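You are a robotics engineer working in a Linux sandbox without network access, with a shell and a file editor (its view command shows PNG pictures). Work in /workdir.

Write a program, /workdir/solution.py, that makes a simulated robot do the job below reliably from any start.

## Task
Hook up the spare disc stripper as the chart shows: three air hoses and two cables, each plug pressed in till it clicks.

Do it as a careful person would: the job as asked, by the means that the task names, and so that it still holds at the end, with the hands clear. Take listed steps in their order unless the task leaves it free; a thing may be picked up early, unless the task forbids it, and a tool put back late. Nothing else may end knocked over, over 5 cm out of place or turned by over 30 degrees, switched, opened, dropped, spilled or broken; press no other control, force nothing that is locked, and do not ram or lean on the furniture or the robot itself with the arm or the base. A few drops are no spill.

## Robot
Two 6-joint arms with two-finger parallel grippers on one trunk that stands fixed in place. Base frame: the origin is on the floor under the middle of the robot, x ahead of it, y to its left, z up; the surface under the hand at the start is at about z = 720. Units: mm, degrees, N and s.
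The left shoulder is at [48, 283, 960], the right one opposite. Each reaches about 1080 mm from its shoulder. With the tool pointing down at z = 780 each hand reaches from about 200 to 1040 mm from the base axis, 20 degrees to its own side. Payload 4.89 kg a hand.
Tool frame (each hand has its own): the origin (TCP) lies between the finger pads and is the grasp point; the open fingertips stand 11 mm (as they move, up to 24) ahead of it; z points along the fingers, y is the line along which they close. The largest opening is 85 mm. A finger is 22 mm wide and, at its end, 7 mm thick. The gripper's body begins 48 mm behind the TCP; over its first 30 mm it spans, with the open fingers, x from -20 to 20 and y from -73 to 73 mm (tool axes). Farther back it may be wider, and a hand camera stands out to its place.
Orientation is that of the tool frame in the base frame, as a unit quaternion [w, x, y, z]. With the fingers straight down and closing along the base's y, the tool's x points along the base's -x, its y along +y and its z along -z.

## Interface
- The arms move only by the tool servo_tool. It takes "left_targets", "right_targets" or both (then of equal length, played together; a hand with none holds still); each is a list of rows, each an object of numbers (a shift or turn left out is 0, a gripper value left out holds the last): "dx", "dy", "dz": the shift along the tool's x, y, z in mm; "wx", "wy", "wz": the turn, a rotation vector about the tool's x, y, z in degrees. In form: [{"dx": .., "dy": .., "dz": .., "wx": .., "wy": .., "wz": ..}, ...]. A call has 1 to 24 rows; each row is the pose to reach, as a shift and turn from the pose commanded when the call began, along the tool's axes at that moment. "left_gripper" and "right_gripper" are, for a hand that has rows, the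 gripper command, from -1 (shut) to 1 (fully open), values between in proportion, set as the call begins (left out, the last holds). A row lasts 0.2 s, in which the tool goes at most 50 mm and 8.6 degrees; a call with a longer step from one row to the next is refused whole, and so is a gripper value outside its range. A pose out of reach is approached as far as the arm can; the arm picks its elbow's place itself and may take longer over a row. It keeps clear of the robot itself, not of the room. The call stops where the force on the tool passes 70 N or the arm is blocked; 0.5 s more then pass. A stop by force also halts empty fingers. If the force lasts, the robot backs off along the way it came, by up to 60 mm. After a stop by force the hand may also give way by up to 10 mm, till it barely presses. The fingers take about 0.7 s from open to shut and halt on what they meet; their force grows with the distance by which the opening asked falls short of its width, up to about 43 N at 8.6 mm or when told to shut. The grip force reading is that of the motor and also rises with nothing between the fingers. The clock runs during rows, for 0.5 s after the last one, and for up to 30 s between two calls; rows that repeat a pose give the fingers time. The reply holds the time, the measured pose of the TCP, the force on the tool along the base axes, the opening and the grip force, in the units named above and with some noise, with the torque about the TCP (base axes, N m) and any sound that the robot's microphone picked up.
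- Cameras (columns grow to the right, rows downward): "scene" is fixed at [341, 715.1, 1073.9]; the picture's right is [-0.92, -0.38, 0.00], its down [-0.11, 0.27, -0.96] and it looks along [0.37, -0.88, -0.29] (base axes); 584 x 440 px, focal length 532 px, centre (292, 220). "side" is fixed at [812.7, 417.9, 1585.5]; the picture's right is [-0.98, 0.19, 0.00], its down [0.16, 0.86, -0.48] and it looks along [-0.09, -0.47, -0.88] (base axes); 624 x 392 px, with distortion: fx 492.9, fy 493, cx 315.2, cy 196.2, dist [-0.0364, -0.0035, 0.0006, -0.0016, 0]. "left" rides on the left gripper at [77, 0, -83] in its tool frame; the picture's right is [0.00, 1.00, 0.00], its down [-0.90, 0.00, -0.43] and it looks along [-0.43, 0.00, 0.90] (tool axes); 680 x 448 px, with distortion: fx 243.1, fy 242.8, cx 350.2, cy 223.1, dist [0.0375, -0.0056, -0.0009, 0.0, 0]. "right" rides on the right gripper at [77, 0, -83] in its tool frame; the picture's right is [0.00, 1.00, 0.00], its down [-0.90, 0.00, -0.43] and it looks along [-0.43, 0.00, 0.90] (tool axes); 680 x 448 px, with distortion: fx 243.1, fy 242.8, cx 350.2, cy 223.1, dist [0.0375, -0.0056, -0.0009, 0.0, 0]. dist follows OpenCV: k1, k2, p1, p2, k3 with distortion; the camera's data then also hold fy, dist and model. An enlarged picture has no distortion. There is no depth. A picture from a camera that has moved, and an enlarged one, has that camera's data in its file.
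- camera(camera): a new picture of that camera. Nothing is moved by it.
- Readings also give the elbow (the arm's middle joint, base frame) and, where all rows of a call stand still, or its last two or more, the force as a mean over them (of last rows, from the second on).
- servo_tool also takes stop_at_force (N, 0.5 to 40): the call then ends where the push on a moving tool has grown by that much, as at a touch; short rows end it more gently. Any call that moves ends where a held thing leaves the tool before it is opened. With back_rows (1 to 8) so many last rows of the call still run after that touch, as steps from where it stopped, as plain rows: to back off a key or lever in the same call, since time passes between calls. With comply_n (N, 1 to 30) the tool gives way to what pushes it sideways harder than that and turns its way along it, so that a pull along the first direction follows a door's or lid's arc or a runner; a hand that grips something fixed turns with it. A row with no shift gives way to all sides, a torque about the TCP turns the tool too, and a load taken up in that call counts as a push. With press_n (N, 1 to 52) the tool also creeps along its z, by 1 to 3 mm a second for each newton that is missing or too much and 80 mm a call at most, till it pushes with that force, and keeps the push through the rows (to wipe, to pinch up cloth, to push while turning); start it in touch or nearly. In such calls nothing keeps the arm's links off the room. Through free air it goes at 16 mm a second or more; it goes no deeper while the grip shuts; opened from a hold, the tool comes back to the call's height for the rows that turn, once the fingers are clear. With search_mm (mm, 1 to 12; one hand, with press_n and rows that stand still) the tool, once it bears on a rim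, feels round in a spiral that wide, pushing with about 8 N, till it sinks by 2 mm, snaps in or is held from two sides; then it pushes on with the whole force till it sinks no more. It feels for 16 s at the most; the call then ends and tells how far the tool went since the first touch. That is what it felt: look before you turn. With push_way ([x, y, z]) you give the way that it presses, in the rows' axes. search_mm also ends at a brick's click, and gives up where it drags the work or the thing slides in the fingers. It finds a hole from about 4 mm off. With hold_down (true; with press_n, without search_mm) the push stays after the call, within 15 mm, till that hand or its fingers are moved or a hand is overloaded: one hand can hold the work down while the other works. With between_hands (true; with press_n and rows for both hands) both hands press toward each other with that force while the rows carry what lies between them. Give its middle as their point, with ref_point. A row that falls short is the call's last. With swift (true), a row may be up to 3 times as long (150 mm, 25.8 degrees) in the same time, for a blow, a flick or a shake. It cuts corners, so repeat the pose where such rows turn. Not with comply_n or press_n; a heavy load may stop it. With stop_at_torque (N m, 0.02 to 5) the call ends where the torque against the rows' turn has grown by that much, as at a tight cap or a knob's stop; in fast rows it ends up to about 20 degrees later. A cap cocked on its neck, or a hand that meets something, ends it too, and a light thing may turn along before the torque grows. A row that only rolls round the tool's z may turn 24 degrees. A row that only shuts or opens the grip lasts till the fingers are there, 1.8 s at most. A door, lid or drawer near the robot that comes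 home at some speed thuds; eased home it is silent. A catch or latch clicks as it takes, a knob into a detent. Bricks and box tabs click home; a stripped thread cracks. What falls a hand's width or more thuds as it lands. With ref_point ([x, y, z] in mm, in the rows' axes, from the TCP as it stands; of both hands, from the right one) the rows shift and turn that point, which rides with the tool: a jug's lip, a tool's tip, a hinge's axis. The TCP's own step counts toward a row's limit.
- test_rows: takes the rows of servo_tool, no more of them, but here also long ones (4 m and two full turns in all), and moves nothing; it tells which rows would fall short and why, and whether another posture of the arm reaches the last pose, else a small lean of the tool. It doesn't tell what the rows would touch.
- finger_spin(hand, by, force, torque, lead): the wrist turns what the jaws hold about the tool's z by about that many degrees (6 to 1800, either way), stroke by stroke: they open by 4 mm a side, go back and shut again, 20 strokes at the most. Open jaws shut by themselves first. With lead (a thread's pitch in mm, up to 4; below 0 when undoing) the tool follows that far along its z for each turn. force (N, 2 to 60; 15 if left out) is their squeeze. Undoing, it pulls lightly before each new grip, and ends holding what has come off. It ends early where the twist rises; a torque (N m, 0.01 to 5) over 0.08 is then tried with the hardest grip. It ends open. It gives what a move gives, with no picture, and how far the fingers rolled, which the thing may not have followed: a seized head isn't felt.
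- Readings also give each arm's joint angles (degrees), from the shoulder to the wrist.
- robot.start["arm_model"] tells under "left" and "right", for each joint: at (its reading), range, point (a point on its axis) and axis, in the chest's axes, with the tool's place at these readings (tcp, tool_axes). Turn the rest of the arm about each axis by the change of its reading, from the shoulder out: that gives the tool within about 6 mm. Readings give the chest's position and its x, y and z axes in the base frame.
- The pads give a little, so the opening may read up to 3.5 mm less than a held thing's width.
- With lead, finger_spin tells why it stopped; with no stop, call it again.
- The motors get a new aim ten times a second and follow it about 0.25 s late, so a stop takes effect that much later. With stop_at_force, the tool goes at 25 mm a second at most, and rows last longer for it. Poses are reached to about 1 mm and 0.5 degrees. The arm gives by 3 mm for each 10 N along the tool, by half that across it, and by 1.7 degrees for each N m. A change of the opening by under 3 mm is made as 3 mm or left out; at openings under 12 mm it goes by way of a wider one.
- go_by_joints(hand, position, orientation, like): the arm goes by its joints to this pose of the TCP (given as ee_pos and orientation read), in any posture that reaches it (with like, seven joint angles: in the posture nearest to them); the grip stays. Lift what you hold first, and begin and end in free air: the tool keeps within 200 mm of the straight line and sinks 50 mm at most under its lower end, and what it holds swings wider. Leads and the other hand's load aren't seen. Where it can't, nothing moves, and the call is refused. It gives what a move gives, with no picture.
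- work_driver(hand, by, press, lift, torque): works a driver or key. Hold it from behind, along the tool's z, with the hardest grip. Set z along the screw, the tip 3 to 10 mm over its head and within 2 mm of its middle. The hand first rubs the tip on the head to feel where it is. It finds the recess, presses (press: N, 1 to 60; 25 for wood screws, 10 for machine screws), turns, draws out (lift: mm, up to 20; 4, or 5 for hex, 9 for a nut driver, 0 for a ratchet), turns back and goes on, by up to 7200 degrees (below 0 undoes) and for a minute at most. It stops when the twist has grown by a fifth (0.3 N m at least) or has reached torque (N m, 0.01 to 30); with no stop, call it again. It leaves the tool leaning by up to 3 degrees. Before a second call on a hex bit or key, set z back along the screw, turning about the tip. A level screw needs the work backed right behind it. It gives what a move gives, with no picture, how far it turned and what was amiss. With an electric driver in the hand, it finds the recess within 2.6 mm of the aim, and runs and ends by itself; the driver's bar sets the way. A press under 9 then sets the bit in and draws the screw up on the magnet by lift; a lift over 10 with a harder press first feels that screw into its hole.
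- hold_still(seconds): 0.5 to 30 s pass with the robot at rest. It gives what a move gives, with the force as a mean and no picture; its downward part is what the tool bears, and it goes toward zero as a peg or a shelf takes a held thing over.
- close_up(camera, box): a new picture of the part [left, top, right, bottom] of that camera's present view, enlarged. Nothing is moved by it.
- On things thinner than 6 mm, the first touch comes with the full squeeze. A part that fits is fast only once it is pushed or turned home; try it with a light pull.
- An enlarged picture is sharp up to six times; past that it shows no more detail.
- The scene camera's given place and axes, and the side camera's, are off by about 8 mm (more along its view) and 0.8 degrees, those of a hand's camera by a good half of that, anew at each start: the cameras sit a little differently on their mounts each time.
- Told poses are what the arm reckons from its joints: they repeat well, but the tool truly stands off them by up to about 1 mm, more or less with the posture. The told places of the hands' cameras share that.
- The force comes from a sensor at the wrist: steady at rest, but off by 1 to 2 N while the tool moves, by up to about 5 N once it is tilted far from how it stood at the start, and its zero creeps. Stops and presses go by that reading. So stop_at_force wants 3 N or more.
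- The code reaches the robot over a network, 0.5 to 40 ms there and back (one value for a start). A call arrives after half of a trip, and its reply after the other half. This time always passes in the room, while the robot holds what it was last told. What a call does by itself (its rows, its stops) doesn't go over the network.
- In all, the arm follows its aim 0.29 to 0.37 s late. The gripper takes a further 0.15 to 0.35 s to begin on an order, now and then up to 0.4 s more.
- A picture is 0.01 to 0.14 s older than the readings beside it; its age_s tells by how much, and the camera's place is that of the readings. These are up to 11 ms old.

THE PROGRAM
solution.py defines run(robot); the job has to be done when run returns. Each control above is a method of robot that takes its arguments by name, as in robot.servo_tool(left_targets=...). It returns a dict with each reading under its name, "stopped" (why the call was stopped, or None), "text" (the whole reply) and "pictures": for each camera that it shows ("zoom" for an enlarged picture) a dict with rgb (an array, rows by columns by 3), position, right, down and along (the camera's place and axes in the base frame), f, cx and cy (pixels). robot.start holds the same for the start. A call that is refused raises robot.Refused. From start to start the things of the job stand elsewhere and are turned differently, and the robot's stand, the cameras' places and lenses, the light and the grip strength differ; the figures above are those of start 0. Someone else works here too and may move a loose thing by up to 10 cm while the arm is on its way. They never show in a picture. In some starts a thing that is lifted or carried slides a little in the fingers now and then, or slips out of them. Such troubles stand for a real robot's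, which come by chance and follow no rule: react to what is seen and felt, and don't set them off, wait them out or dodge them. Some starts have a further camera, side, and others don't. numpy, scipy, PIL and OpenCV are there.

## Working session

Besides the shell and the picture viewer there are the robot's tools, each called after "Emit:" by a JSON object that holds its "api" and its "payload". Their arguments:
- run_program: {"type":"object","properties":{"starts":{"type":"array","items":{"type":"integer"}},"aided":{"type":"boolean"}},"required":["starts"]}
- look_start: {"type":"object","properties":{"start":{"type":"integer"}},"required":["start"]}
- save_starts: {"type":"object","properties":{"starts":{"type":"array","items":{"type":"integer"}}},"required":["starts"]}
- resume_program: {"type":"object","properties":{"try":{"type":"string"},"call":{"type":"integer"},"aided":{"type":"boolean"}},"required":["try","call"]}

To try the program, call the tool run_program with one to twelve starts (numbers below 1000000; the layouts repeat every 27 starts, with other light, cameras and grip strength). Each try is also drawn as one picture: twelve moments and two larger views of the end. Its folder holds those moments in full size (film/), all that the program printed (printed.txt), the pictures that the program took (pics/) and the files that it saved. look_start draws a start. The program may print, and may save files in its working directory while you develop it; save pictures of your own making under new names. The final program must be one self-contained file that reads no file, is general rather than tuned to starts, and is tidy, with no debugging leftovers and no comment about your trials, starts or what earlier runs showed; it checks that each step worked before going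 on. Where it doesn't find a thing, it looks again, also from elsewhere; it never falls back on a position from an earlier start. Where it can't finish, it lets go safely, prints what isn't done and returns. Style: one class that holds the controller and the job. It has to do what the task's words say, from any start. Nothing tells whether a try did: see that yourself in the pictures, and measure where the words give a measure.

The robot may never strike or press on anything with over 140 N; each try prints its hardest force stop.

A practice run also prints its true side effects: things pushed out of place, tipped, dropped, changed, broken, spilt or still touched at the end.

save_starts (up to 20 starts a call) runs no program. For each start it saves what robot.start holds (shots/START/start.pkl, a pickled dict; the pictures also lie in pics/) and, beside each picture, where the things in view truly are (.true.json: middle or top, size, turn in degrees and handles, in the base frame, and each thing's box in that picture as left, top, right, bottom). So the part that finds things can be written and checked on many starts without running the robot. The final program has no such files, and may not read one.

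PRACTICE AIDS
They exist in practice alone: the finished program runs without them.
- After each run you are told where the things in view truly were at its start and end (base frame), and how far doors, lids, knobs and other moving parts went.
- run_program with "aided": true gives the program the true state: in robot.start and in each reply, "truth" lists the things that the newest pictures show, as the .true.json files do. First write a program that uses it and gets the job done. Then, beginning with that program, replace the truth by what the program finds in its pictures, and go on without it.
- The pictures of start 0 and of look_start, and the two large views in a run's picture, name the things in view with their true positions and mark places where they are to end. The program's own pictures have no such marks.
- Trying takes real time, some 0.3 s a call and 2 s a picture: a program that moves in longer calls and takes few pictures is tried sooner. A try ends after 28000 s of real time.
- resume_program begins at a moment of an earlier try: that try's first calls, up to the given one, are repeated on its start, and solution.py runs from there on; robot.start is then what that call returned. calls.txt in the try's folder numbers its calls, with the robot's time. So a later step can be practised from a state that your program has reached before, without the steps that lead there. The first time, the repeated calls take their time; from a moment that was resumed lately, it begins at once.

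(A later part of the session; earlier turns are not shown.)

```bash
cd /workdir && ls && cat build.sh && wc -l src/*.py && cat src/a_head.py && cat src/b_geom.py
```

```text
ba0.py
base0.py
build.sh
chk.py
collect1.py
cross.py
data.py
dev.cfg
ed.py
exp1.py
geo.py
hic.py
ins.py
kin.py
lay.py
lg.sh
lib.py
mm.py
mont.py
pics
resume.cfg
runs
shots
solution.py
sp.py
src
src_014
src_016
start0
surveys.py
t1.py
t10.py
t2.py
t3.py
t4.py
t5.py
t6.py
t7.py
t8.py
t9.py
tmp
tugs.py
tx.py
vis0.py
cd /workdir
cat src/a_head.py src/b_geom.py src/c_plug.py src/d_job.py > lib.py
if [ "$1" = final ]; then cp lib.py solution.py; else cat lib.py src/z_dev.py > solution.py; fi
python3 -c "import solution"
python3 chk.py
   84 src/a_head.py
  237 src/b_geom.py
  412 src/c_plug.py
  641 src/d_job.py
   89 src/z_dev.py
 1463 total
"""Hook up the spare disc stripper: three air hoses and two cables, ten plugs in all.

The hand cameras find the plate and are calibrated on its sockets. Each plug is found where it
lies, taken with the hand leaning by 45 degrees, stood upright, measured in the fingers and pressed
into its socket till it clicks. A plug that cannot be taken that way is first laid somewhere better.
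Units are mm, degrees and N; places are in the base frame unless they are called local (plate frame).
"""
import functools
import itertools
from types import SimpleNamespace as Record

import cv2
import numpy as np
from scipy import ndimage
from scipy.optimize import least_squares
from scipy.spatial.transform import Rotation

# The chart: each lead with its two sockets, the left one first.
CHART = {
    "blue": ("AIR", "P"),
    "red": ("A", "SHUT"),
    "green": ("B", "OPEN"),
    "grey": ("COIL", "OUT"),
    "yellow": ("EYE", "IN"),
}
COLOUR_OF = {name: colour for colour, names in CHART.items() for name in names}
CABLES = ("grey", "yellow")
LEAD_LENGTH = {"blue": 290, "red": 320, "green": 320, "grey": 340, "yellow": 260}

# The plate in its own frame: y runs along the row of sockets, x to the back, z up from the bench.
SOCKETS = {
    "AIR": (-22, 200, 28), "P": (0, 124, 34), "A": (0, 82, 34), "B": (0, 40, 34),
    "COIL": (0, -4, 34), "SHUT": (0, -82, 36), "OPEN": (0, -128, 36),
    "OUT": (0, -202, 32), "IN": (0, -248, 32), "EYE": (0, -315, 61),
}
# Solid parts as (x from, x to, y from, y to, top).
PLATE = (-83, 67, -361, 262, 4)
BLOCKS = [
    (-52, 42, 179, 221, 28), (-3, 33, 182, 218, 41), (-39, 21, -29, 147, 34),
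    (-38, 21, -151, -59, 36), (21, 58, -142, -68, 34), (57, 62, -144, -66, 44),
    (-38, 20, -271, -179, 32), (-38, 20, -336, -293, 61),
]
PAINTED_BLOCKS = {"blue": BLOCKS[4:5], "yellow": BLOCKS[6:7]}
FITTINGS = [
    (-65, 52, 188, 213, 11), (-50, 33, 48, 72, 11), (-50, -38, -117, -93, 11),
    (-50, 33, -238, -213, 11), (-50, 33, -330, -305, 11),
    (-77, -65, 243, 255, 10), (49, 61, 243, 255, 10),
    (-77, -65, -355, -343, 10), (49, 61, -355, -343, 10),
]

CHART_HALF_WIDTH = 210
CHART_SLOPE = np.array([0.574, 0.0, 0.819])

# A plug's radius along its axis, from the lead's end to the collar; its pin runs on to PIN_TIP.
PLUG_PROFILE = [(-27, 2.9), (-22.01, 3.9), (-22, 5.0), (-19, 7.8), (1, 7.8), (1.01, 7.5), (9, 7.5)]
PIN_TIP, PIN_LENGTH, BODY_MIDDLE, BODY_RADIUS = 22.0, 13.0, -9.0, 7.9
SEATED_HEIGHT = PIN_TIP - PIN_LENGTH
GRIP_STATION, PAD_TIP, PAD_HALF_WIDTH = -11.5, 24.0, 11.0

# Ways to take a plug or its lead, as (cost, lean, depth, camera side), and the rolls about its axis.
PLUGGING_STYLES = [(abs(lean - 45) / 2 + 8 * (6.5 - depth), lean, depth, 1)
                   for lean in (45, 53, 37) for depth in (6.5, 5.5, 4.5)]
SHIFTING_STYLES = [(abs(lean - 90) / 6 + 5 * (6.5 - depth), lean, depth, side)
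                   for lean in range(45, 136, 15) for depth in (6.5, 4.5, 2.5) for side in (1, -1)]
TUGGING_STYLES = [(abs(lean - 90) / 4 + 12 - depth, lean, depth, side)
                  for lean in (90, 65, 115) for depth in (12, 0.8) for side in (1, -1)]
ROLLS = (0, -5, 5, -12, 12, -25, 25, -45, 45, -70, 70, -100, 100, -135, 135)

FRONT_LOOKOUT, BACK_LOOKOUT, FURTHER_LOOKOUTS = (-50, 170), (160, 170), [(60, 120), (70, 350), (-130, 250)]
INSPECTION_LOOKOUTS = [(-70, 150, 140, 0, -45), (-50, 210, 190, -20, -25), (-70, 130, 120, 0, -50)]
HOVER = 32  # how far over its seat a plug is lined up
HOME_GAP = 1.5  # a plug that stands farther out than this has not clicked
SWEEPS = [(-22, 28), (16, -45)]  # strokes of the pin across a socket, along the plate's x
UPWARD_GIVE, SIDEWAYS_GIVE = 0.48, 0.3  # mm for each N on the leaning hand

HANDS = ("left", "right")
SIDE = {"left": 1, "right": -1}
ARM_BASE = np.array([60.0, 420.0, 960.0])
BENCH_Z = 720.0
UP = np.array([0.0, 0.0, 1.0])
FINGERS_DOWN = np.diag([-1.0, 1.0, -1.0])
STAND_STILL = [{"dz": 0}] * 3


# ---------------------------------------------------------------- geometry

def unit(v):
    v = np.asarray(v, float)
    return v / np.maximum(np.linalg.norm(v, axis=-1, keepdims=True), 1e-9)


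def turn(vector):
    return Rotation.from_rotvec(vector, degrees=True).as_matrix()


def turn_vector(matrix):
    return Rotation.from_matrix(matrix).as_rotvec(degrees=True)


def heading(degrees):
    angle = np.radians(degrees)
    return np.stack([np.cos(angle), np.sin(angle), np.zeros_like(angle)], -1)


def angle_between(a, b):
    return float(np.degrees(np.arccos(np.clip(unit(a) @ unit(b), -1, 1))))


def near(point, places, distance):
    return any(np.linalg.norm(point - place) < distance for place in places)


def shifted(pose, shift):
    return pose[0] + shift, pose[1]


def posture(hand, position, axes):
    """The six joint angles for a tool pose, the corners of the arm and whether it reaches that far."""
    mirror = np.array([1.0, SIDE[hand], 1.0])
    tool_x, tool_z = axes[:, 0] * mirror, axes[:, 2] * mirror
    wrist = position * mirror - 242 * tool_z - ARM_BASE
    radial = np.sqrt(max(wrist[0] ** 2 + wrist[1] ** 2 - 134 ** 2, 1.0))
    azimuth = np.arctan2(wrist[1], wrist[0]) + np.arctan2(134, radial)
    ahead = np.array([np.cos(azimuth), np.sin(azimuth), 0])
    across = np.array([-ahead[1], ahead[0], 0])
    rise = np.arctan2(tool_z @ ahead, -tool_z[2])
    link = np.cos(rise) * ahead + np.sin(rise) * UP
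    out, up = radial - 100 * np.cos(rise), wrist[2] - 100 * np.sin(rise)
    bend = (out ** 2 + up ** 2 - 425 ** 2 - 392 ** 2) / (2 * 425 * 392)
    elbow = np.arccos(np.clip(bend, -1, 1))
    shoulder = np.arctan2(out, up) - np.arctan2(392 * np.sin(elbow), 425 + 392 * bend)
    roll = np.arctan2(np.linalg.det([link, tool_x, tool_z]), -link @ tool_x)
    joints = np.degrees([-azimuth, shoulder, elbow, shoulder + elbow + rise,
                         np.arccos(-tool_z @ across), roll])
    reaches = np.all(joints > (-90, -60, 14, -60, 20, -170)) and np.all(joints < (90, 108, 155, 265, 160, 170))
    knee = 425 * (np.sin(shoulder) * ahead + np.cos(shoulder) * UP)
    corner = wrist - 100 * link
    corners = [knee, corner + 127 * across, corner + 165 * across, corner, corner - 25 * link,
               wrist, wrist - 25 * tool_z, wrist + 110 * tool_z]
    return Record(joints=joints, roll=joints[5], reaches=reaches, corners=(corners + ARM_BASE) * mirror)


def yaw_and_lean(hand, position, axes):
    """A tool pose as a yaw that follows the wrist joint and a lean in the yawed frame."""
    tool_z = axes[:, 2]
    lean = unit(np.cross(-UP, tool_z)) * angle_between(-UP, tool_z)
    flat = turn(-lean) @ axes @ FINGERS_DOWN
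    yaw = np.degrees(np.arctan2(flat[1, 0], flat[0, 0]))
    arm = posture(hand, position, axes)
    middle = SIDE[hand] * (arm.roll - arm.joints[0])
    return (yaw - middle + 180) % 360 - 180 + middle, flat.T @ lean


def tool_axes(yaw=0.0, lean=(0, 0, 0)):
    return turn([0, 0, yaw]) @ turn(lean) @ FINGERS_DOWN


def toward_shoulder(hand, position):
    return unit((ARM_BASE * [1, SIDE[hand], 1] - position) * [1, 1, 0])


def within_reach(hand, pose):
    """A pose that is only passed through, drawn in as far as the arm needs."""
    options = (shifted(pose, gap * toward_shoulder(hand, pose[0])) for gap in range(0, 250, 15))
    return next((option for option in options if posture(hand, *option).reaches), pose)


def smooth_path(hand, start, goal, step):
    """Poses along a line that eases in and out, keeps the wrist in range and bows inward to stay within reach."""
    (yaw0, lean0), (yaw1, lean1) = yaw_and_lean(hand, *start), yaw_and_lean(hand, *goal)
    inward = toward_shoulder(hand, (start[0] + goal[0]) / 2)
    count = int(max(1, np.linalg.norm(goal[0] - start[0]) / step, abs(yaw1 - yaw0) / 12))
    for bow in range(0, 200, 20):
        while True:
            poses = [(start[0] + s * (goal[0] - start[0]) + bow * np.sin(np.pi * s) * inward,
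                      tool_axes(yaw0 + s * (yaw1 - yaw0), lean0 + s * (lean1 - lean0)))
                     for s in np.cumsum([0.5] + [1.0] * (count - 1) + [0.5]) / count]
            if all(np.linalg.norm(b[0] - a[0]) <= step and np.linalg.norm(turn_vector(a[1].T @ b[1])) < 8
                   for a, b in zip([start] + poses, poses)):
                break
            count += 1
        reached = [posture(hand, *pose).reaches for pose in poses]
        if all(reached[1:]) or not reached[-1]:
            break
    return poses


def route(hand, corners, step=45.0):
    corners = [corners[0], *(within_reach(hand, corner) for corner in corners[1:-1]), corners[-1]]
    return [pose for leg in zip(corners, corners[1:]) for pose in smooth_path(hand, *leg, step)]


def overhead(pose):
    """The pose high over a low one; far out it is lower and drawn in, to stay within reach."""
    position, axes = pose
    far = np.clip((position[0] - 800) / 80, 0, 1)
    return np.array([position[0] - 25 * far, position[1], max(position[2], BENCH_Z + 215 - 65 * far)]), axes


# ---------------------------------------------------------------- cameras

def make_view(picture, mount):
    """A picture with its camera, corrected by the mount's error (shift and turn in camera axes)."""
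    axes = Rotation.from_matrix(np.array([picture[k] for k in ("right", "down", "along")]).T).as_matrix()
    return Record(rgb=picture["rgb"], origin=np.array(picture["position"]) + axes @ mount[:3],
                  axes=axes @ turn(mount[3:]), focal=np.array([picture["f"], picture.get("fy", picture["f"])]),
                  centre=np.array([picture["cx"], picture["cy"]]) - 0.5, lens=picture.get("dist"))


def project(view, points):
    """Pixels (column, row) of points; those behind the camera land far outside the picture."""
    local = (np.asarray(points) - view.origin) @ view.axes
    depth = np.maximum(local[..., 2], 1e-2)
    x, y = local[..., 0] / depth, local[..., 1] / depth
    if view.lens is not None:
        k1, k2, p1, p2, k3 = view.lens
        x, y = np.clip(x, -3, 3), np.clip(y, -3, 3)
        r = np.minimum(x * x + y * y, 4)
        gain = 1 + r * (k1 + r * (k2 + r * k3))
        x, y = (x * gain + 2 * p1 * x * y + p2 * (r + 2 * x * x),
                y * gain + p1 * (r + 2 * y * y) + 2 * p2 * x * y)
    return np.stack([x, y], -1) * view.focal + view.centre


def sample(image, pixels):
    """The image's values at pixels of any array shape; zero outside it."""
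    flat = np.clip(pixels, -9, 9999).astype(np.float32).reshape(-1, 2)
    padded = np.zeros((-(-len(flat) // 256) * 256, 2), np.float32)
    padded[:len(flat)] = flat
    values = cv2.remap(image, padded.reshape(-1, 256, 2), None, cv2.INTER_LINEAR)
    return values.reshape((-1,) + image.shape[2:])[:len(flat)].reshape(pixels.shape[:-1] + image.shape[2:])


def level_grid(centre, half_x, half_y, pitch):
    xs, ys = (np.arange(-half, half + pitch / 2, pitch) for half in (half_x, half_y))
    return np.asarray(centre, float) + np.stack(np.meshgrid(xs, ys, [0.0], indexing="ij"), -1)[:, :, 0]


# ---------------------------------------------------------------- finding the plate

def roundness(view, grid):
    """For each point of a level grid, how much of the picture round it a socket's rings explain."""
    pitch = abs(grid[0, 1, 1] - grid[0, 0, 1])
    grey = sample(view.rgb[..., 1].astype(np.float32), project(view, grid)).astype(float)
    reach = np.arange(-int(12.5 / pitch), int(12.5 / pitch) + 1) * pitch
    radius = np.hypot(*np.meshgrid(reach, reach))
    discs = [np.zeros_like(radius)] + [np.clip((edge - radius) / pitch + 0.5, 0, 1)
                                       for edge in (2.6, 3.6, 4.6, 5.8, 7.7, 10.0, 11.5)]
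    whole = discs[-1] / discs[-1].sum()
    mean = cv2.filter2D(grey, -1, whole)
    variance = np.maximum(cv2.filter2D(grey ** 2, -1, whole) - mean ** 2, 0)
    explained = 0
    for inner, outer in zip(discs, discs[1:]):
        ring = outer - inner
        explained += ring.sum() / discs[-1].sum() * (cv2.filter2D(grey, -1, ring / ring.sum()) - mean) ** 2
    return explained / (variance + 4)


def find_plate(view):
    """The plate's pose (x, y, z, yaw) from the pattern of sockets in one picture, or None."""
    below = view.origin + view.axes[:, 2] * (view.origin[2] - BENCH_Z)
    grid = level_grid([below[0], below[1], BENCH_Z + 34], 300, 640, 1.0)
    response = roundness(view, grid)
    peaks = (response == ndimage.maximum_filter(response, 15)) & (response > 0.35)
    order = np.argsort(-response[peaks])[:30]
    spots, weights = (grid[peaks] @ [1, 1j, 0])[order], response[peaks][order]
    model = np.array([x + 1j * y for x, y, top in SOCKETS.values() if top < 40])
    best, pose = 3.0, None
    for a, b in itertools.permutations(spots, 2):
        for m, n in itertools.combinations(model, 2):
            similarity = (b - a) / (n - m)
            if abs(n - m) < 100 or abs(abs(similarity) - 1) > 0.08 or similarity.real < 0:
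                continue
            misses = abs((a + similarity * (model - m))[:, None] - spots)
            score = (weights * np.exp(-(misses / 3.5) ** 2)).max(1).sum()
            if score > best:
                origin = a - similarity * m
                best, pose = score, np.array([origin.real, origin.imag, BENCH_Z, np.angle(similarity, deg=True)])
    return pose


def find_sockets(view, places, reach):
    """Pixels of those sockets that show within reach of their expected places, by name."""
    pitch, rim = 0.4, 32
    grids, responses = {}, {}
    for name, place in places.items():
        if sample(view.rgb, project(view, place)).any() and angle_between(view.origin - place, UP) < 58:
            grid = level_grid(place, reach + rim * pitch, reach + rim * pitch, pitch)
            grids[name], responses[name] = grid[rim:-rim, rim:-rim], roundness(view, grid)[rim:-rim, rim:-rim]
    found = {}
    for name, response in responses.items():
        row, column = np.unravel_index(response.argmax(), response.shape)
        if response.max() > 0.6 and 1 < min(row, column) and max(row, column) < len(response) - 2:
            near = np.s_[row - 2:row + 3, column - 2:column + 3]
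            weights = np.maximum(response[near] - 0.88 * response.max(), 0)
            found[name] = project(view, np.tensordot(weights, grids[name][near], 2) / weights.sum())
    return found


def plate_to_base(plate, local):
    return plate[:3] + np.asarray(local, float) @ turn([0, 0, plate[3]]).T


def adjust(plate, mounts, sightings):
    """The plate's pose and the cameras' mounts that best explain all sightings of sockets."""
    def pixel_errors(x):
        errors = []
        for hand, picture, found in sightings:
            view = make_view(picture, x[4:].reshape(2, 6)[HANDS.index(hand)])
            places = plate_to_base(x[:4], [SOCKETS[name] for name in found])
            errors.append((project(view, places) - list(found.values())).ravel())
        return np.concatenate(errors)

    def residuals(x):
        expected = np.r_[(x[2] - BENCH_Z) / 0.15, x[4:] / np.tile([5, 5, 8, 0.5, 0.5, 0.5], 2)]
        return np.r_[pixel_errors(x), 0.5 * expected]

    x = least_squares(residuals, np.r_[plate, mounts["left"], mounts["right"]], loss="soft_l1").x
    return x[:4], dict(zip(HANDS, x[4:].reshape(2, 6))), float(np.median(abs(pixel_errors(x))))
```

```bash
cd /workdir && cat src/c_plug.py
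```

```text
# ---------------------------------------------------------------- colours

def ramp(value, zero, one):
    return np.clip((value - zero) / (one - zero), 0, 1)


def white_of(view, plate):
    """A camera's colour cast, from the bare steel at the plate's front."""
    strip = plate_to_base(plate, level_grid([-68, -50, 4], 8, 250, 4))
    colours = sample(view.rgb, project(view, strip)).reshape(-1, 3).astype(float)
    colours = colours[(colours.min(1) > 20) & (colours.max(1) < 240)]
    return np.median(colours / colours.mean(1, keepdims=True), 0) if len(colours) else np.ones(3)


def add_colours(view, white):
    """Give a view its brightness and, for each colour of the job, a map from 0 to 1."""
    rgb = cv2.GaussianBlur(view.rgb.astype(np.float32) / white.astype(np.float32), (0, 0), 0.6)
    view.logs = np.log(rgb + 4)
    red, blue = view.logs[..., 0] - view.logs[..., 1], view.logs[..., 2] - view.logs[..., 1]
    view.light = rgb.max(2)
    view.maps = {
        "red": ramp(red, 0.25, 0.55) * ramp(blue, -0.7, -0.4),
        "blue": ramp(blue, 0.17, 0.38),
        "yellow": ramp(blue, -0.35, -0.7) * ramp(red, -0.15, 0.0) * ramp(red, 0.6, 0.4),
        "green": ramp(red, -0.3, -0.48) * ramp(blue, -0.22, -0.36),
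        "grey": ramp(np.hypot(red + 0.02, blue), 0.18, 0.09),
        "bench": ramp(np.hypot(red + 0.23, blue + 0.16), 0.17, 0.12),
    }
    return view


def in_sight(view, points):
    return sample(view.open, project(view, points)) > 0.5


def box_corners(box):
    return np.array(list(itertools.product(box[:2], box[2:4], box[4:])), float)


def blank_out(view, field, bodies):
    """A copy of a field that is zero wherever one of these bodies, each given by its corners, shows."""
    field = field.copy()
    for corners in bodies:
        pixels = np.clip(project(view, corners), -20000, 20000)
        cv2.fillConvexPoly(field, cv2.convexHull(np.rint(pixels).astype(np.int32)), 0)
    return field


def find_chart(views, plate):
    """The middle and yaw of the chart's lower edge, as a pose (x, y, z, yaw), or None."""
    along = np.linspace(-1, 1, 29) * (CHART_HALF_WIDTH - 6)
    ends = np.array([-1, 1]).repeat(3) * (CHART_HALF_WIDTH + np.tile([8, 16, 24], 2))
    card = np.outer(along, [0, 1, 0]) + 6 * CHART_SLOPE
    bench = np.r_[np.outer(along, [0, 1, 0]) - [6, 0, 0], np.outer(ends, [0, 1, 0]) + 3 * CHART_SLOPE]
    middles = plate_to_base(plate, level_grid([290, -50, 0], 140, 400, 4)[:, ::2]).reshape(-1, 3)
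    best, pose = 0.5, None
    for yaw in plate[3] + np.arange(-24, 25, 1.5):
        shares = []
        for points, colour in ((card, "grey"), (bench, "bench")):
            places = middles[:, None] + points @ turn([0, 0, yaw]).T
            pixels = [project(view, places) for view in views]
            seen = [sample(view.open, p) for view, p in zip(views, pixels)]
            match = sum(s * sample(view.maps[colour], p) for view, p, s in zip(views, pixels, seen))
            shares.append(((match + 0.05) / (sum(seen) + 0.1)).mean(1))
        score = shares[0] * shares[1]
        if score.max() > best:
            best, pose = score.max(), np.r_[middles[score.argmax()], yaw]
    return pose


# ---------------------------------------------------------------- finding plugs

def plug_likeness(view, colour, centres, axes):
    """How well one picture agrees with a plug at each of these poses, up to about 1."""
    sides = unit(np.cross(axes, centres - view.origin))

    def read(image, stations, offsets=(0,)):
        s, t = np.array(list(itertools.product(stations, offsets)), float).T[..., None]
        return sample(image, project(view, centres[:, None] + s * axes[:, None] + t * sides[:, None]))

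    own = view.maps[colour]
    body_light = read(view.light, (-16, -9, -2)).min(1, keepdims=True) + 1

    def darkness(stations, offsets=(0,)):
        return ramp(read(view.light, stations, offsets) / body_light, 0.75, 0.4).mean(1)

    body = read(own, (-19, -14, -9, -5, -1), (-5, 0, 5)).mean(1)
    beside = read(own, (-16, -9, -2), (-11, 11)).mean(1)
    collar = read(view.maps["grey"], (4, 7), (-2, 2)).mean(1)
    lead = read(own, (-31, -34)).mean(1)
    boot = darkness((-24.5,))
    if colour == "grey":
        boot *= 1 - 0.5 * darkness((-24.5,), (-8, 8))
        pin = darkness((12, 16, 19), (-2, 2)) * (1 - 0.6 * darkness((13, 18), (-9, 9)) - 0.4 * darkness((5, 27)))
        return body * (0.15 + 0.27 * (1 - beside) + 0.33 * pin + 0.18 * boot + 0.05 * collar + 0.05 * lead)
    pin = darkness((12, 16, 19)) if colour in CABLES else read(view.maps["grey"], (12, 16, 19)).mean(1)
    return body * (0.3 + 0.25 * (1 - beside) + 0.15 * pin + 0.1 * boot + 0.12 * collar + 0.08 * lead)


def sphere_directions(count):
    height = 1 - 2 * (np.arange(count) + 0.5) / count
    return heading(137.508 * np.arange(count)) * np.sqrt(1 - height ** 2)[:, None] + height[:, None] * UP


def best_likeness(views, colour, centres, axes, spread=3.0):
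    """The plug that fits the pictures best, starting from these guesses."""
    random = np.random.default_rng(0)
    for stage in range(9):
        scores = np.mean([plug_likeness(view, colour, centres, axes) for view in views], 0)
        lowest = centres[:, 2] + np.minimum(-19 * axes[:, 2], 9 * axes[:, 2]) - BODY_RADIUS - BENCH_Z
        scores -= 0.03 * np.maximum(-lowest - 1, 0) + 0.0015 * abs(lowest) + 0.03 * abs(axes[:, 2])
        top = np.argsort(-scores)[:12]
        best = Record(colour=colour, centre=centres[top[0]], axis=axes[top[0]], likeness=scores[top[0]])
        parents = np.resize(top, 180)
        noise = random.normal(size=(2, 180, 3)) * 0.8 ** stage
        noise[:, :len(top)] = 0
        axes, centres = unit(axes[parents] + 0.15 * noise[1]), centres[parents] + spread * noise[0]
    return best


def plug_guesses(views, colour, plate, allowed, lookalikes):
    """Likely plugs of one colour in wide pictures, the likeliest first; lookalikes are local boxes to pass over."""
    floor = plate_to_base(plate, level_grid([60, -50, BODY_RADIUS], 332, 620, 4))
    space = floor[:, :, None] + np.arange(0, 80, 6.0)[:, None] * UP
    pixels = [project(view, space) for view in views]
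    fields = [blank_out(view, view.open, [plate_to_base(plate, box_corners((*box[:4], 0, box[4])))
                                          for box in lookalikes]) for view in views]
    seen = [sample(field, p) for field, p in zip(fields, pixels)]

    def bodies(view):
        own = view.maps[colour]
        return cv2.GaussianBlur(cv2.morphologyEx(own, cv2.MORPH_TOPHAT, np.ones((25, 25))), (0, 0), 3)

    def pins(view):
        light = cv2.GaussianBlur(view.light, (0, 0), 1.2)
        return 1 - light / (cv2.morphologyEx(light, cv2.MORPH_CLOSE, np.ones((15, 15))) + 8)

    guesses, directions = [], sphere_directions(260)
    for feature, station, count in [(bodies, BODY_MIDDLE, 25)] + [(pins, 15.5, 60)] * (colour in CABLES):
        votes = sum(s * sample(feature(view), p) for view, p, s in zip(views, pixels, seen))
        votes = votes / (sum(seen) + 0.3) - 0.002 * (space[..., 2] - BENCH_Z)
        peaks = (votes == ndimage.maximum_filter(votes, 5)) & (votes > 0.15)
        anchors = space[peaks][np.argsort(-votes[peaks])]
        for anchor in anchors[allowed(anchors)][:count]:
            clear = [view for view in views if in_sight(view, anchor) and not behind_block(view, anchor, plate)]
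            if clear:
                guess = best_likeness(clear, colour, anchor - station * directions, directions)
                guess.likeness -= 0.1 / len(clear)
                guesses.append(guess)
    return sorted(guesses, key=lambda guess: -guess.likeness)


def base_to_plate(plate, points):
    return (np.asarray(points) - plate[:3]) @ turn([0, 0, plate[3]])


def box_distance(local, boxes):
    """Distance of local points from the nearest of these boxes; below zero inside one."""
    nearest = np.full(local.shape[:-1], np.inf)
    for x0, x1, y0, y1, top in boxes:
        x, y = np.maximum(x0 - local[..., 0], local[..., 0] - x1), np.maximum(y0 - local[..., 1], local[..., 1] - y1)
        nearest = np.minimum(nearest, np.maximum(np.maximum(x, y), local[..., 2] - top))
    return nearest


def seated_box(name):
    x, y, top = SOCKETS[name]
    return x - 8, x + 8, y - 8, y + 8, top + 36


def behind_block(view, point, plate):
    ray = point + np.arange(6, 120, 3.0)[:, None] * unit(view.origin - point)
    return box_distance(base_to_plate(plate, ray), BLOCKS).min() < 0


def plug_profile(colour):
    pin = 4.33 if colour in CABLES else 3.45
    return np.array(PLUG_PROFILE + [(9.01, pin), (PIN_TIP - 1.5, pin), (PIN_TIP, pin - 1.5)]).T


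def plug_outline(view, plug):
    """Points on the plug's visible edges, and the direction across the edge at each."""
    stations, radii = plug_profile(plug.colour)
    side = unit(np.cross(plug.axis, plug.centre - view.origin))
    front = np.cross(plug.axis, side)
    distance = (view.origin - plug.centre) @ front
    points, tangents = [], []
    for station in (-25.5, -23.5, -20.5, -18, -15, -12, -9, -6, -3, -0.5, 3, 7, 11, 14, 17, 19.5):
        radius, next_radius = np.interp([station, station + 0.1], stations, radii)
        for sign in (-1, 1):
            points.append(station * plug.axis + radius * unit(sign * side + radius / distance * front))
            tangents.append(0.1 * plug.axis + (next_radius - radius) * sign * side)
    eye = (view.origin - plug.centre) @ plug.axis
    rims = [(-27, 2.9 if eye > -27 else 2.0, (-25, 25)), (-22, 5.0 if eye > -22 else 3.9, (-35, -12, 12, 35)),
            (-18.9, 7.8, (-55, -20, 20, 55)), (1, 7.7, np.linspace(-60, 60, 9)), (9, 7.5, np.linspace(-56, 56, 7)),
            (PIN_TIP, radii[-1], np.array([-35, 0, 35]) + 180 * (eye > PIN_TIP))]
    for station, radius, angles in rims:
        for cos, sin, _ in heading(np.array(angles, float)):
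            points.append(station * plug.axis + radius * (cos * front + sin * side))
            tangents.append(cos * side - sin * front)
    points = np.array(points)
    rays = unit(view.origin - plug.centre - points)
    passed = points[:, None] + np.arange(1, 40.0)[:, None] * rays[:, None]
    depth = (np.interp(passed @ plug.axis, stations, radii, 0, 0)
             - np.linalg.norm(np.cross(passed, plug.axis), axis=-1))
    visible = (depth.max(1) < 0.35) & in_sight(view, plug.centre + points)
    return plug.centre + points[visible], unit(np.cross(tangents, rays))[visible]


def edge_strengths(view, points, normals, offsets, blur):
    """Contrast across the edge at these offsets from each point, in brightness and in hue."""
    logs = sample(view.logs, project(view, points[:, None] + offsets[:, None] * normals[:, None]))
    width = blur / (offsets[1] - offsets[0])
    slopes = ndimage.gaussian_filter1d(logs, width, axis=1, order=1, mode="nearest") * 2.5 * width
    light = slopes.mean(2, keepdims=True)
    return np.sqrt(light[..., 0] ** 2 + 4 * ((slopes - light) ** 2).sum(2))


def fit_plug(view, guess):
    """Fit a plug's outline to an enlarged picture; its support is the share of the outline that is seen."""
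    plug = Record(colour=guess.colour, centre=guess.centre, axis=guess.axis, eye=view.origin, support=0.0)
    random = np.random.default_rng(0)
    for reach, blur in ((4.5, 0.5), (2.0, 0.3), (1.0, 0.18), (1.0, 0.18)):
        points, normals = plug_outline(view, plug)
        if len(points) < 20:
            return plug
        offsets = np.linspace(-reach, reach, 61)
        swings = np.linalg.svd(plug.axis[None])[2][1:]
        rows = np.c_[normals, np.cross(points - plug.centre, normals) @ swings.T]
        strengths = edge_strengths(view, points, normals, offsets, blur)
        if reach > 1:
            shares = strengths / (strengths + 0.4 * strengths.max(1, keepdims=True) + 0.1)
            scale = reach * np.array([0.4, 0.4, 0.4, 0.025, 0.025])
            elite = np.zeros((1, 5))
            for stage in range(10):
                tries = np.r_[elite, np.resize(elite, (400, 5)) + random.normal(size=(400, 5)) * scale * 0.75 ** stage]
                index = np.clip(np.rint((tries @ rows.T / reach + 1) * 30), 0, 60).astype(int)
                scores = shares[np.arange(len(rows)), index].mean(1) - 0.001 * ((tries / scale) ** 2).sum(1)
                elite = tries[np.argsort(-scores)[:20]]
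            change = elite[0]
        else:
            peak = (strengths * np.exp(-(offsets / 1.2) ** 2)).argmax(1)
            misses, contrast = offsets[peak], strengths[np.arange(len(rows)), peak]
            change = np.zeros(5)
            for tolerance in (0.5, 0.3, 0.2, 0.15, 0.15):
                weights = ramp(contrast, 0.03, 0.4) / (1 + ((misses - rows @ change) / tolerance) ** 2) / 0.1
                change = np.linalg.lstsq(np.r_[rows * weights[:, None], np.diag([0.25, 0.25, 0.25, 6, 6])],
                                         np.r_[misses * weights, np.zeros(5)], rcond=None)[0]
            plug.support = np.mean((abs(misses - rows @ change) < 0.3) & (contrast > 0.12))
        plug.centre = plug.centre + change[:3]
        plug.axis = turn(np.degrees(change[3:] @ swings)) @ plug.axis
    return plug


def measure_plug(view, guess):
    """The plug that an enlarged picture shows near a guess, or None."""
    sight = unit(guess.centre - view.origin)
    starts = [guess]
    for sign in (1, -1):
        centres = guess.centre + np.linspace(-20, 20, 10)[:, None] * guess.axis
        start = best_likeness([view], guess.colour, centres, np.tile(sign * guess.axis, (10, 1)), spread=2.0)
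        start.centre = start.centre + sight * ((guess.centre - start.centre) @ sight)
        starts.append(start)
    plug = max((fit_plug(view, start) for start in starts), key=lambda fit: fit.support)
    plug = fit_plug(view, plug)
    plug.likeness = plug_likeness(view, plug.colour, plug.centre[None], plug.axis[None])[0]
    return plug if plug.support > 0.45 and plug.likeness > 0.5 and plug.support + plug.likeness > 1.2 else None


def measure_held(view, pose, colour, held):
    """A held plug's pose in the tool frame, which may have changed from the given one, or None."""
    position, axes = pose
    pivot = position + axes @ (held.centre + GRIP_STATION * held.axis)
    fits = []
    for swing, slide in itertools.product((0, -8, 8, -18, 18, -32, 32), (0, -5, 5)):
        axis = axes @ turn([0, swing, 0]) @ held.axis
        fits.append(fit_plug(view, Record(colour=colour, centre=pivot + (slide - GRIP_STATION) * axis, axis=axis)))
    scores = np.array([fit.support - 0.02 * np.linalg.norm(np.cross(fit.centre - pivot, fit.axis))
                       - abs(fit.axis @ axes[:, 1]) for fit in fits])
    if scores.max() < 0.42:
        return None
    weights = np.maximum(scores - scores.max() + 0.08, 0)
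    centre, axis = np.average([(fit.centre - position, fit.axis) for fit in fits], 0, weights) @ axes
    return Record(centre=centre, axis=unit(axis * [1, 0.5, 1]), alone=foreign_share(view, fits[scores.argmax()]) < 0.05)


def foreign_share(view, plug):
    """How much of a gripped plug's body and of the gaps beside it shows the colour of another lead."""
    side = unit(np.cross(plug.axis, plug.centre - view.origin))
    pixels = project(view, [plug.centre + s * plug.axis + t * side for s in range(-18, 0, 2) for t in range(-10, 11)])
    return sum(np.mean(sample(view.maps[colour], pixels) > 0.8) for colour in set(CHART) - {plug.colour, "grey"})


def measure_standing(view, colour, socket):
    """How far a plug stands out of its socket beyond being home, or None if none is seen there."""
    view.open = blank_out(view, view.open, [socket + box_corners((-8, 8, -8, 8, -20, -4))])
    fits = [fit_plug(view, Record(colour=colour, centre=socket + (SEATED_HEIGHT + gap) * UP, axis=-UP))
            for gap in (0, 0.5, 3, 7)]
    fit = max(fits, key=lambda fit: fit.support - angle_between(fit.axis, -UP) / 100)
    body = sample(view.maps[colour], project(view, fit.centre - np.outer(np.arange(1, 21), fit.axis))).mean()
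    if fit.support < 0.6 or body < 0.3 or angle_between(fit.axis, -UP) > 20:
        return None
    return np.linalg.lstsq(np.c_[UP, fit.centre - fit.eye], fit.centre - socket, rcond=None)[0][0] - SEATED_HEIGHT


def fuse(fits):
    """One plug from its fits in several pictures, each of which is sure only across its line of sight."""
    centres, axes = [], []
    for fit in fits:
        distance = np.linalg.norm(fit.centre - fit.eye)
        sight = (fit.centre - fit.eye) / distance
        along, across = (np.outer(v, v) for v in (sight, unit(np.cross(sight, fit.axis))))
        centres.append(((np.eye(3) - along) / (distance / 300) ** 2 + along / (distance / 160) ** 4, fit.centre))
        axes.append((across / 0.025 ** 2 + (np.eye(3) - across) / (distance / 4500) ** 2, fit.axis))

    def mean(terms):
        spread = np.linalg.inv(sum(weight for weight, _ in terms))
        return spread @ sum(weight @ value for weight, value in terms), spread[2]

    (centre, centre_spread), (axis, axis_spread) = mean(centres), mean(axes)
    height = centre[2] - BENCH_Z - BODY_RADIUS
    if max(height, 0) ** 2 / centre_spread[2] + axis[2] ** 2 / axis_spread[2] < 6:
        centre = centre - height * centre_spread / centre_spread[2]
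        axis = axis - axis[2] * axis_spread / axis_spread[2]
    return Record(colour=fits[0].colour, centre=centre, axis=unit(axis), fits=fits)


def trace_lead(views, plug, length, clearance):
    """Points 8 mm apart along the lead that leaves a plug, and how plainly each shows in the wide pictures."""
    ridges = [cv2.morphologyEx(view.maps[plug.colour], cv2.MORPH_TOPHAT, np.ones((11, 11))) for view in views]
    ridges = [view.open * np.sqrt(cv2.GaussianBlur(ridge, (0, 0), 0.8)) for view, ridge in zip(views, ridges)]

    def plainness(points):
        values = np.sort([sample(ridge, project(view, points)) for view, ridge in zip(views, ridges)], 0)
        return 0.5 * (values[-2] + values.mean(0)) - 0.001 * (points[:, 2] - BENCH_Z)

    random = np.random.default_rng(0)
    paths, scores = (plug.centre - np.outer([19, 27], plug.axis))[None], np.zeros(1)
    for _ in range(int(length / 8)):
        parents = np.resize(np.arange(len(paths)), 12000)
        before = unit(paths[:, -1] - paths[:, -2])[parents]
        after = unit(before + 0.22 * random.normal(size=before.shape))
        points = paths[parents, -1] + 8 * after
        scores = scores[parents] + plainness(points) - 1.5 * ((after - before) ** 2).sum(1) - (clearance(points) < 0)
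        order = np.argsort(-scores)
        cells = np.rint(np.c_[points / 3, 2 * after][order]) @ random.random(6)
        kept = order[np.sort(np.unique(cells, return_index=True)[1])[:700]]
        paths, scores = np.concatenate([paths[parents[kept]], points[kept, None]], 1), scores[kept]
    return paths[0, 1:], plainness(paths[0, 1:])


# ---------------------------------------------------------------- the hand's shape

def hand_boxes(opening):
    """The hand as boxes (x from, x to, y from, y to, z from, z to) in the tool frame, pads first."""
    half = opening / 2
    tip = np.sqrt(57 ** 2 - (half - 6) ** 2) - 33
    finger = [(11, half, half + 7, tip - 38, tip), (8, half + 7, half + 13, tip - 38, tip - 6),
              (14, half, half + 16, tip - 55, tip - 38), (14, half + 16, half + 30, tip - 58, tip - 43),
              (17, half / 2 + 4, half / 2 + 48, -56, tip - 58), (19, 0, 60 + half / 4, -82, -56)]
    boxes = [(-x, x, sign * y0, sign * y1, z0, z1) for x, y0, y1, z0, z1 in finger for sign in (-1, 1)]
    return boxes + [(-16, 16, -25, 25, -100, -48), (-34, 34, -36, 36, -150, -100),
                    (-56, -30, -14, 14, -122, -81), (62, 97, -13, 13, -117, -84)]


def open_field(view, pose, opening):
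    """The part of a hand camera's picture that its own fingers leave free."""
    field = np.zeros(view.rgb.shape[:2], np.float32)
    field[2:-2, 2:-2] = 1
    return blank_out(view, field, [pose[0] + box_corners(box) @ pose[1].T for box in hand_boxes(opening)[:-3]])


@functools.lru_cache(None)
def hand_points(opening):
    """Points spread over the hand's surface, in the tool frame."""
    points = []
    for box in hand_boxes(opening):
        ends = np.reshape(box, (3, 2))
        pitch = 6 if ends[2, 1] > 0 else 12
        grid = np.array(list(itertools.product(*(np.linspace(a, b, int(abs(b - a) / pitch) + 2) for a, b in ends))))
        points.append(grid[(grid[..., None] == ends).any((1, 2))])
    return np.concatenate(points)


def pad_contact(held):
    """The stations of a held plug's axis that lie between the pads."""
    stations = np.arange(-70, 70, 0.25)
    x, _, z = (held.centre + stations[:, None] * held.axis).T
    return stations[(abs(x) < PAD_HALF_WIDTH) & (z < PAD_TIP) & (z > PAD_TIP - 38)]


@functools.lru_cache(None)
def hold(lean, depth, camera_side=1):
    """A plug's pose in the tool frame: lean is its angle to the fingers, depth how far they reach past its axis."""
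    cos, sin, _ = heading(lean)
    axis, to_wrist = np.array([camera_side * sin, 0, cos]), np.array([camera_side * cos, 0, -sin])
    held = Record(centre=(depth - PAD_HALF_WIDTH * abs(cos) - PAD_TIP * sin) * to_wrist, axis=axis)
    held.centre = held.centre + (pad_contact(held).mean() - GRIP_STATION) * axis
    return held


def plug_frame(axis, toward):
    toward = unit(toward - (toward @ axis) * axis)
    return np.array([axis, toward, np.cross(axis, toward)]).T


def tool_pose(held, centre, axis, to_wrist):
    """The tool pose that puts a held plug at this centre and axis, with the wrist on the given side of it."""
    axes = plug_frame(axis, to_wrist) @ plug_frame(held.axis, -UP).T
    return centre - axes @ held.centre, axes
```

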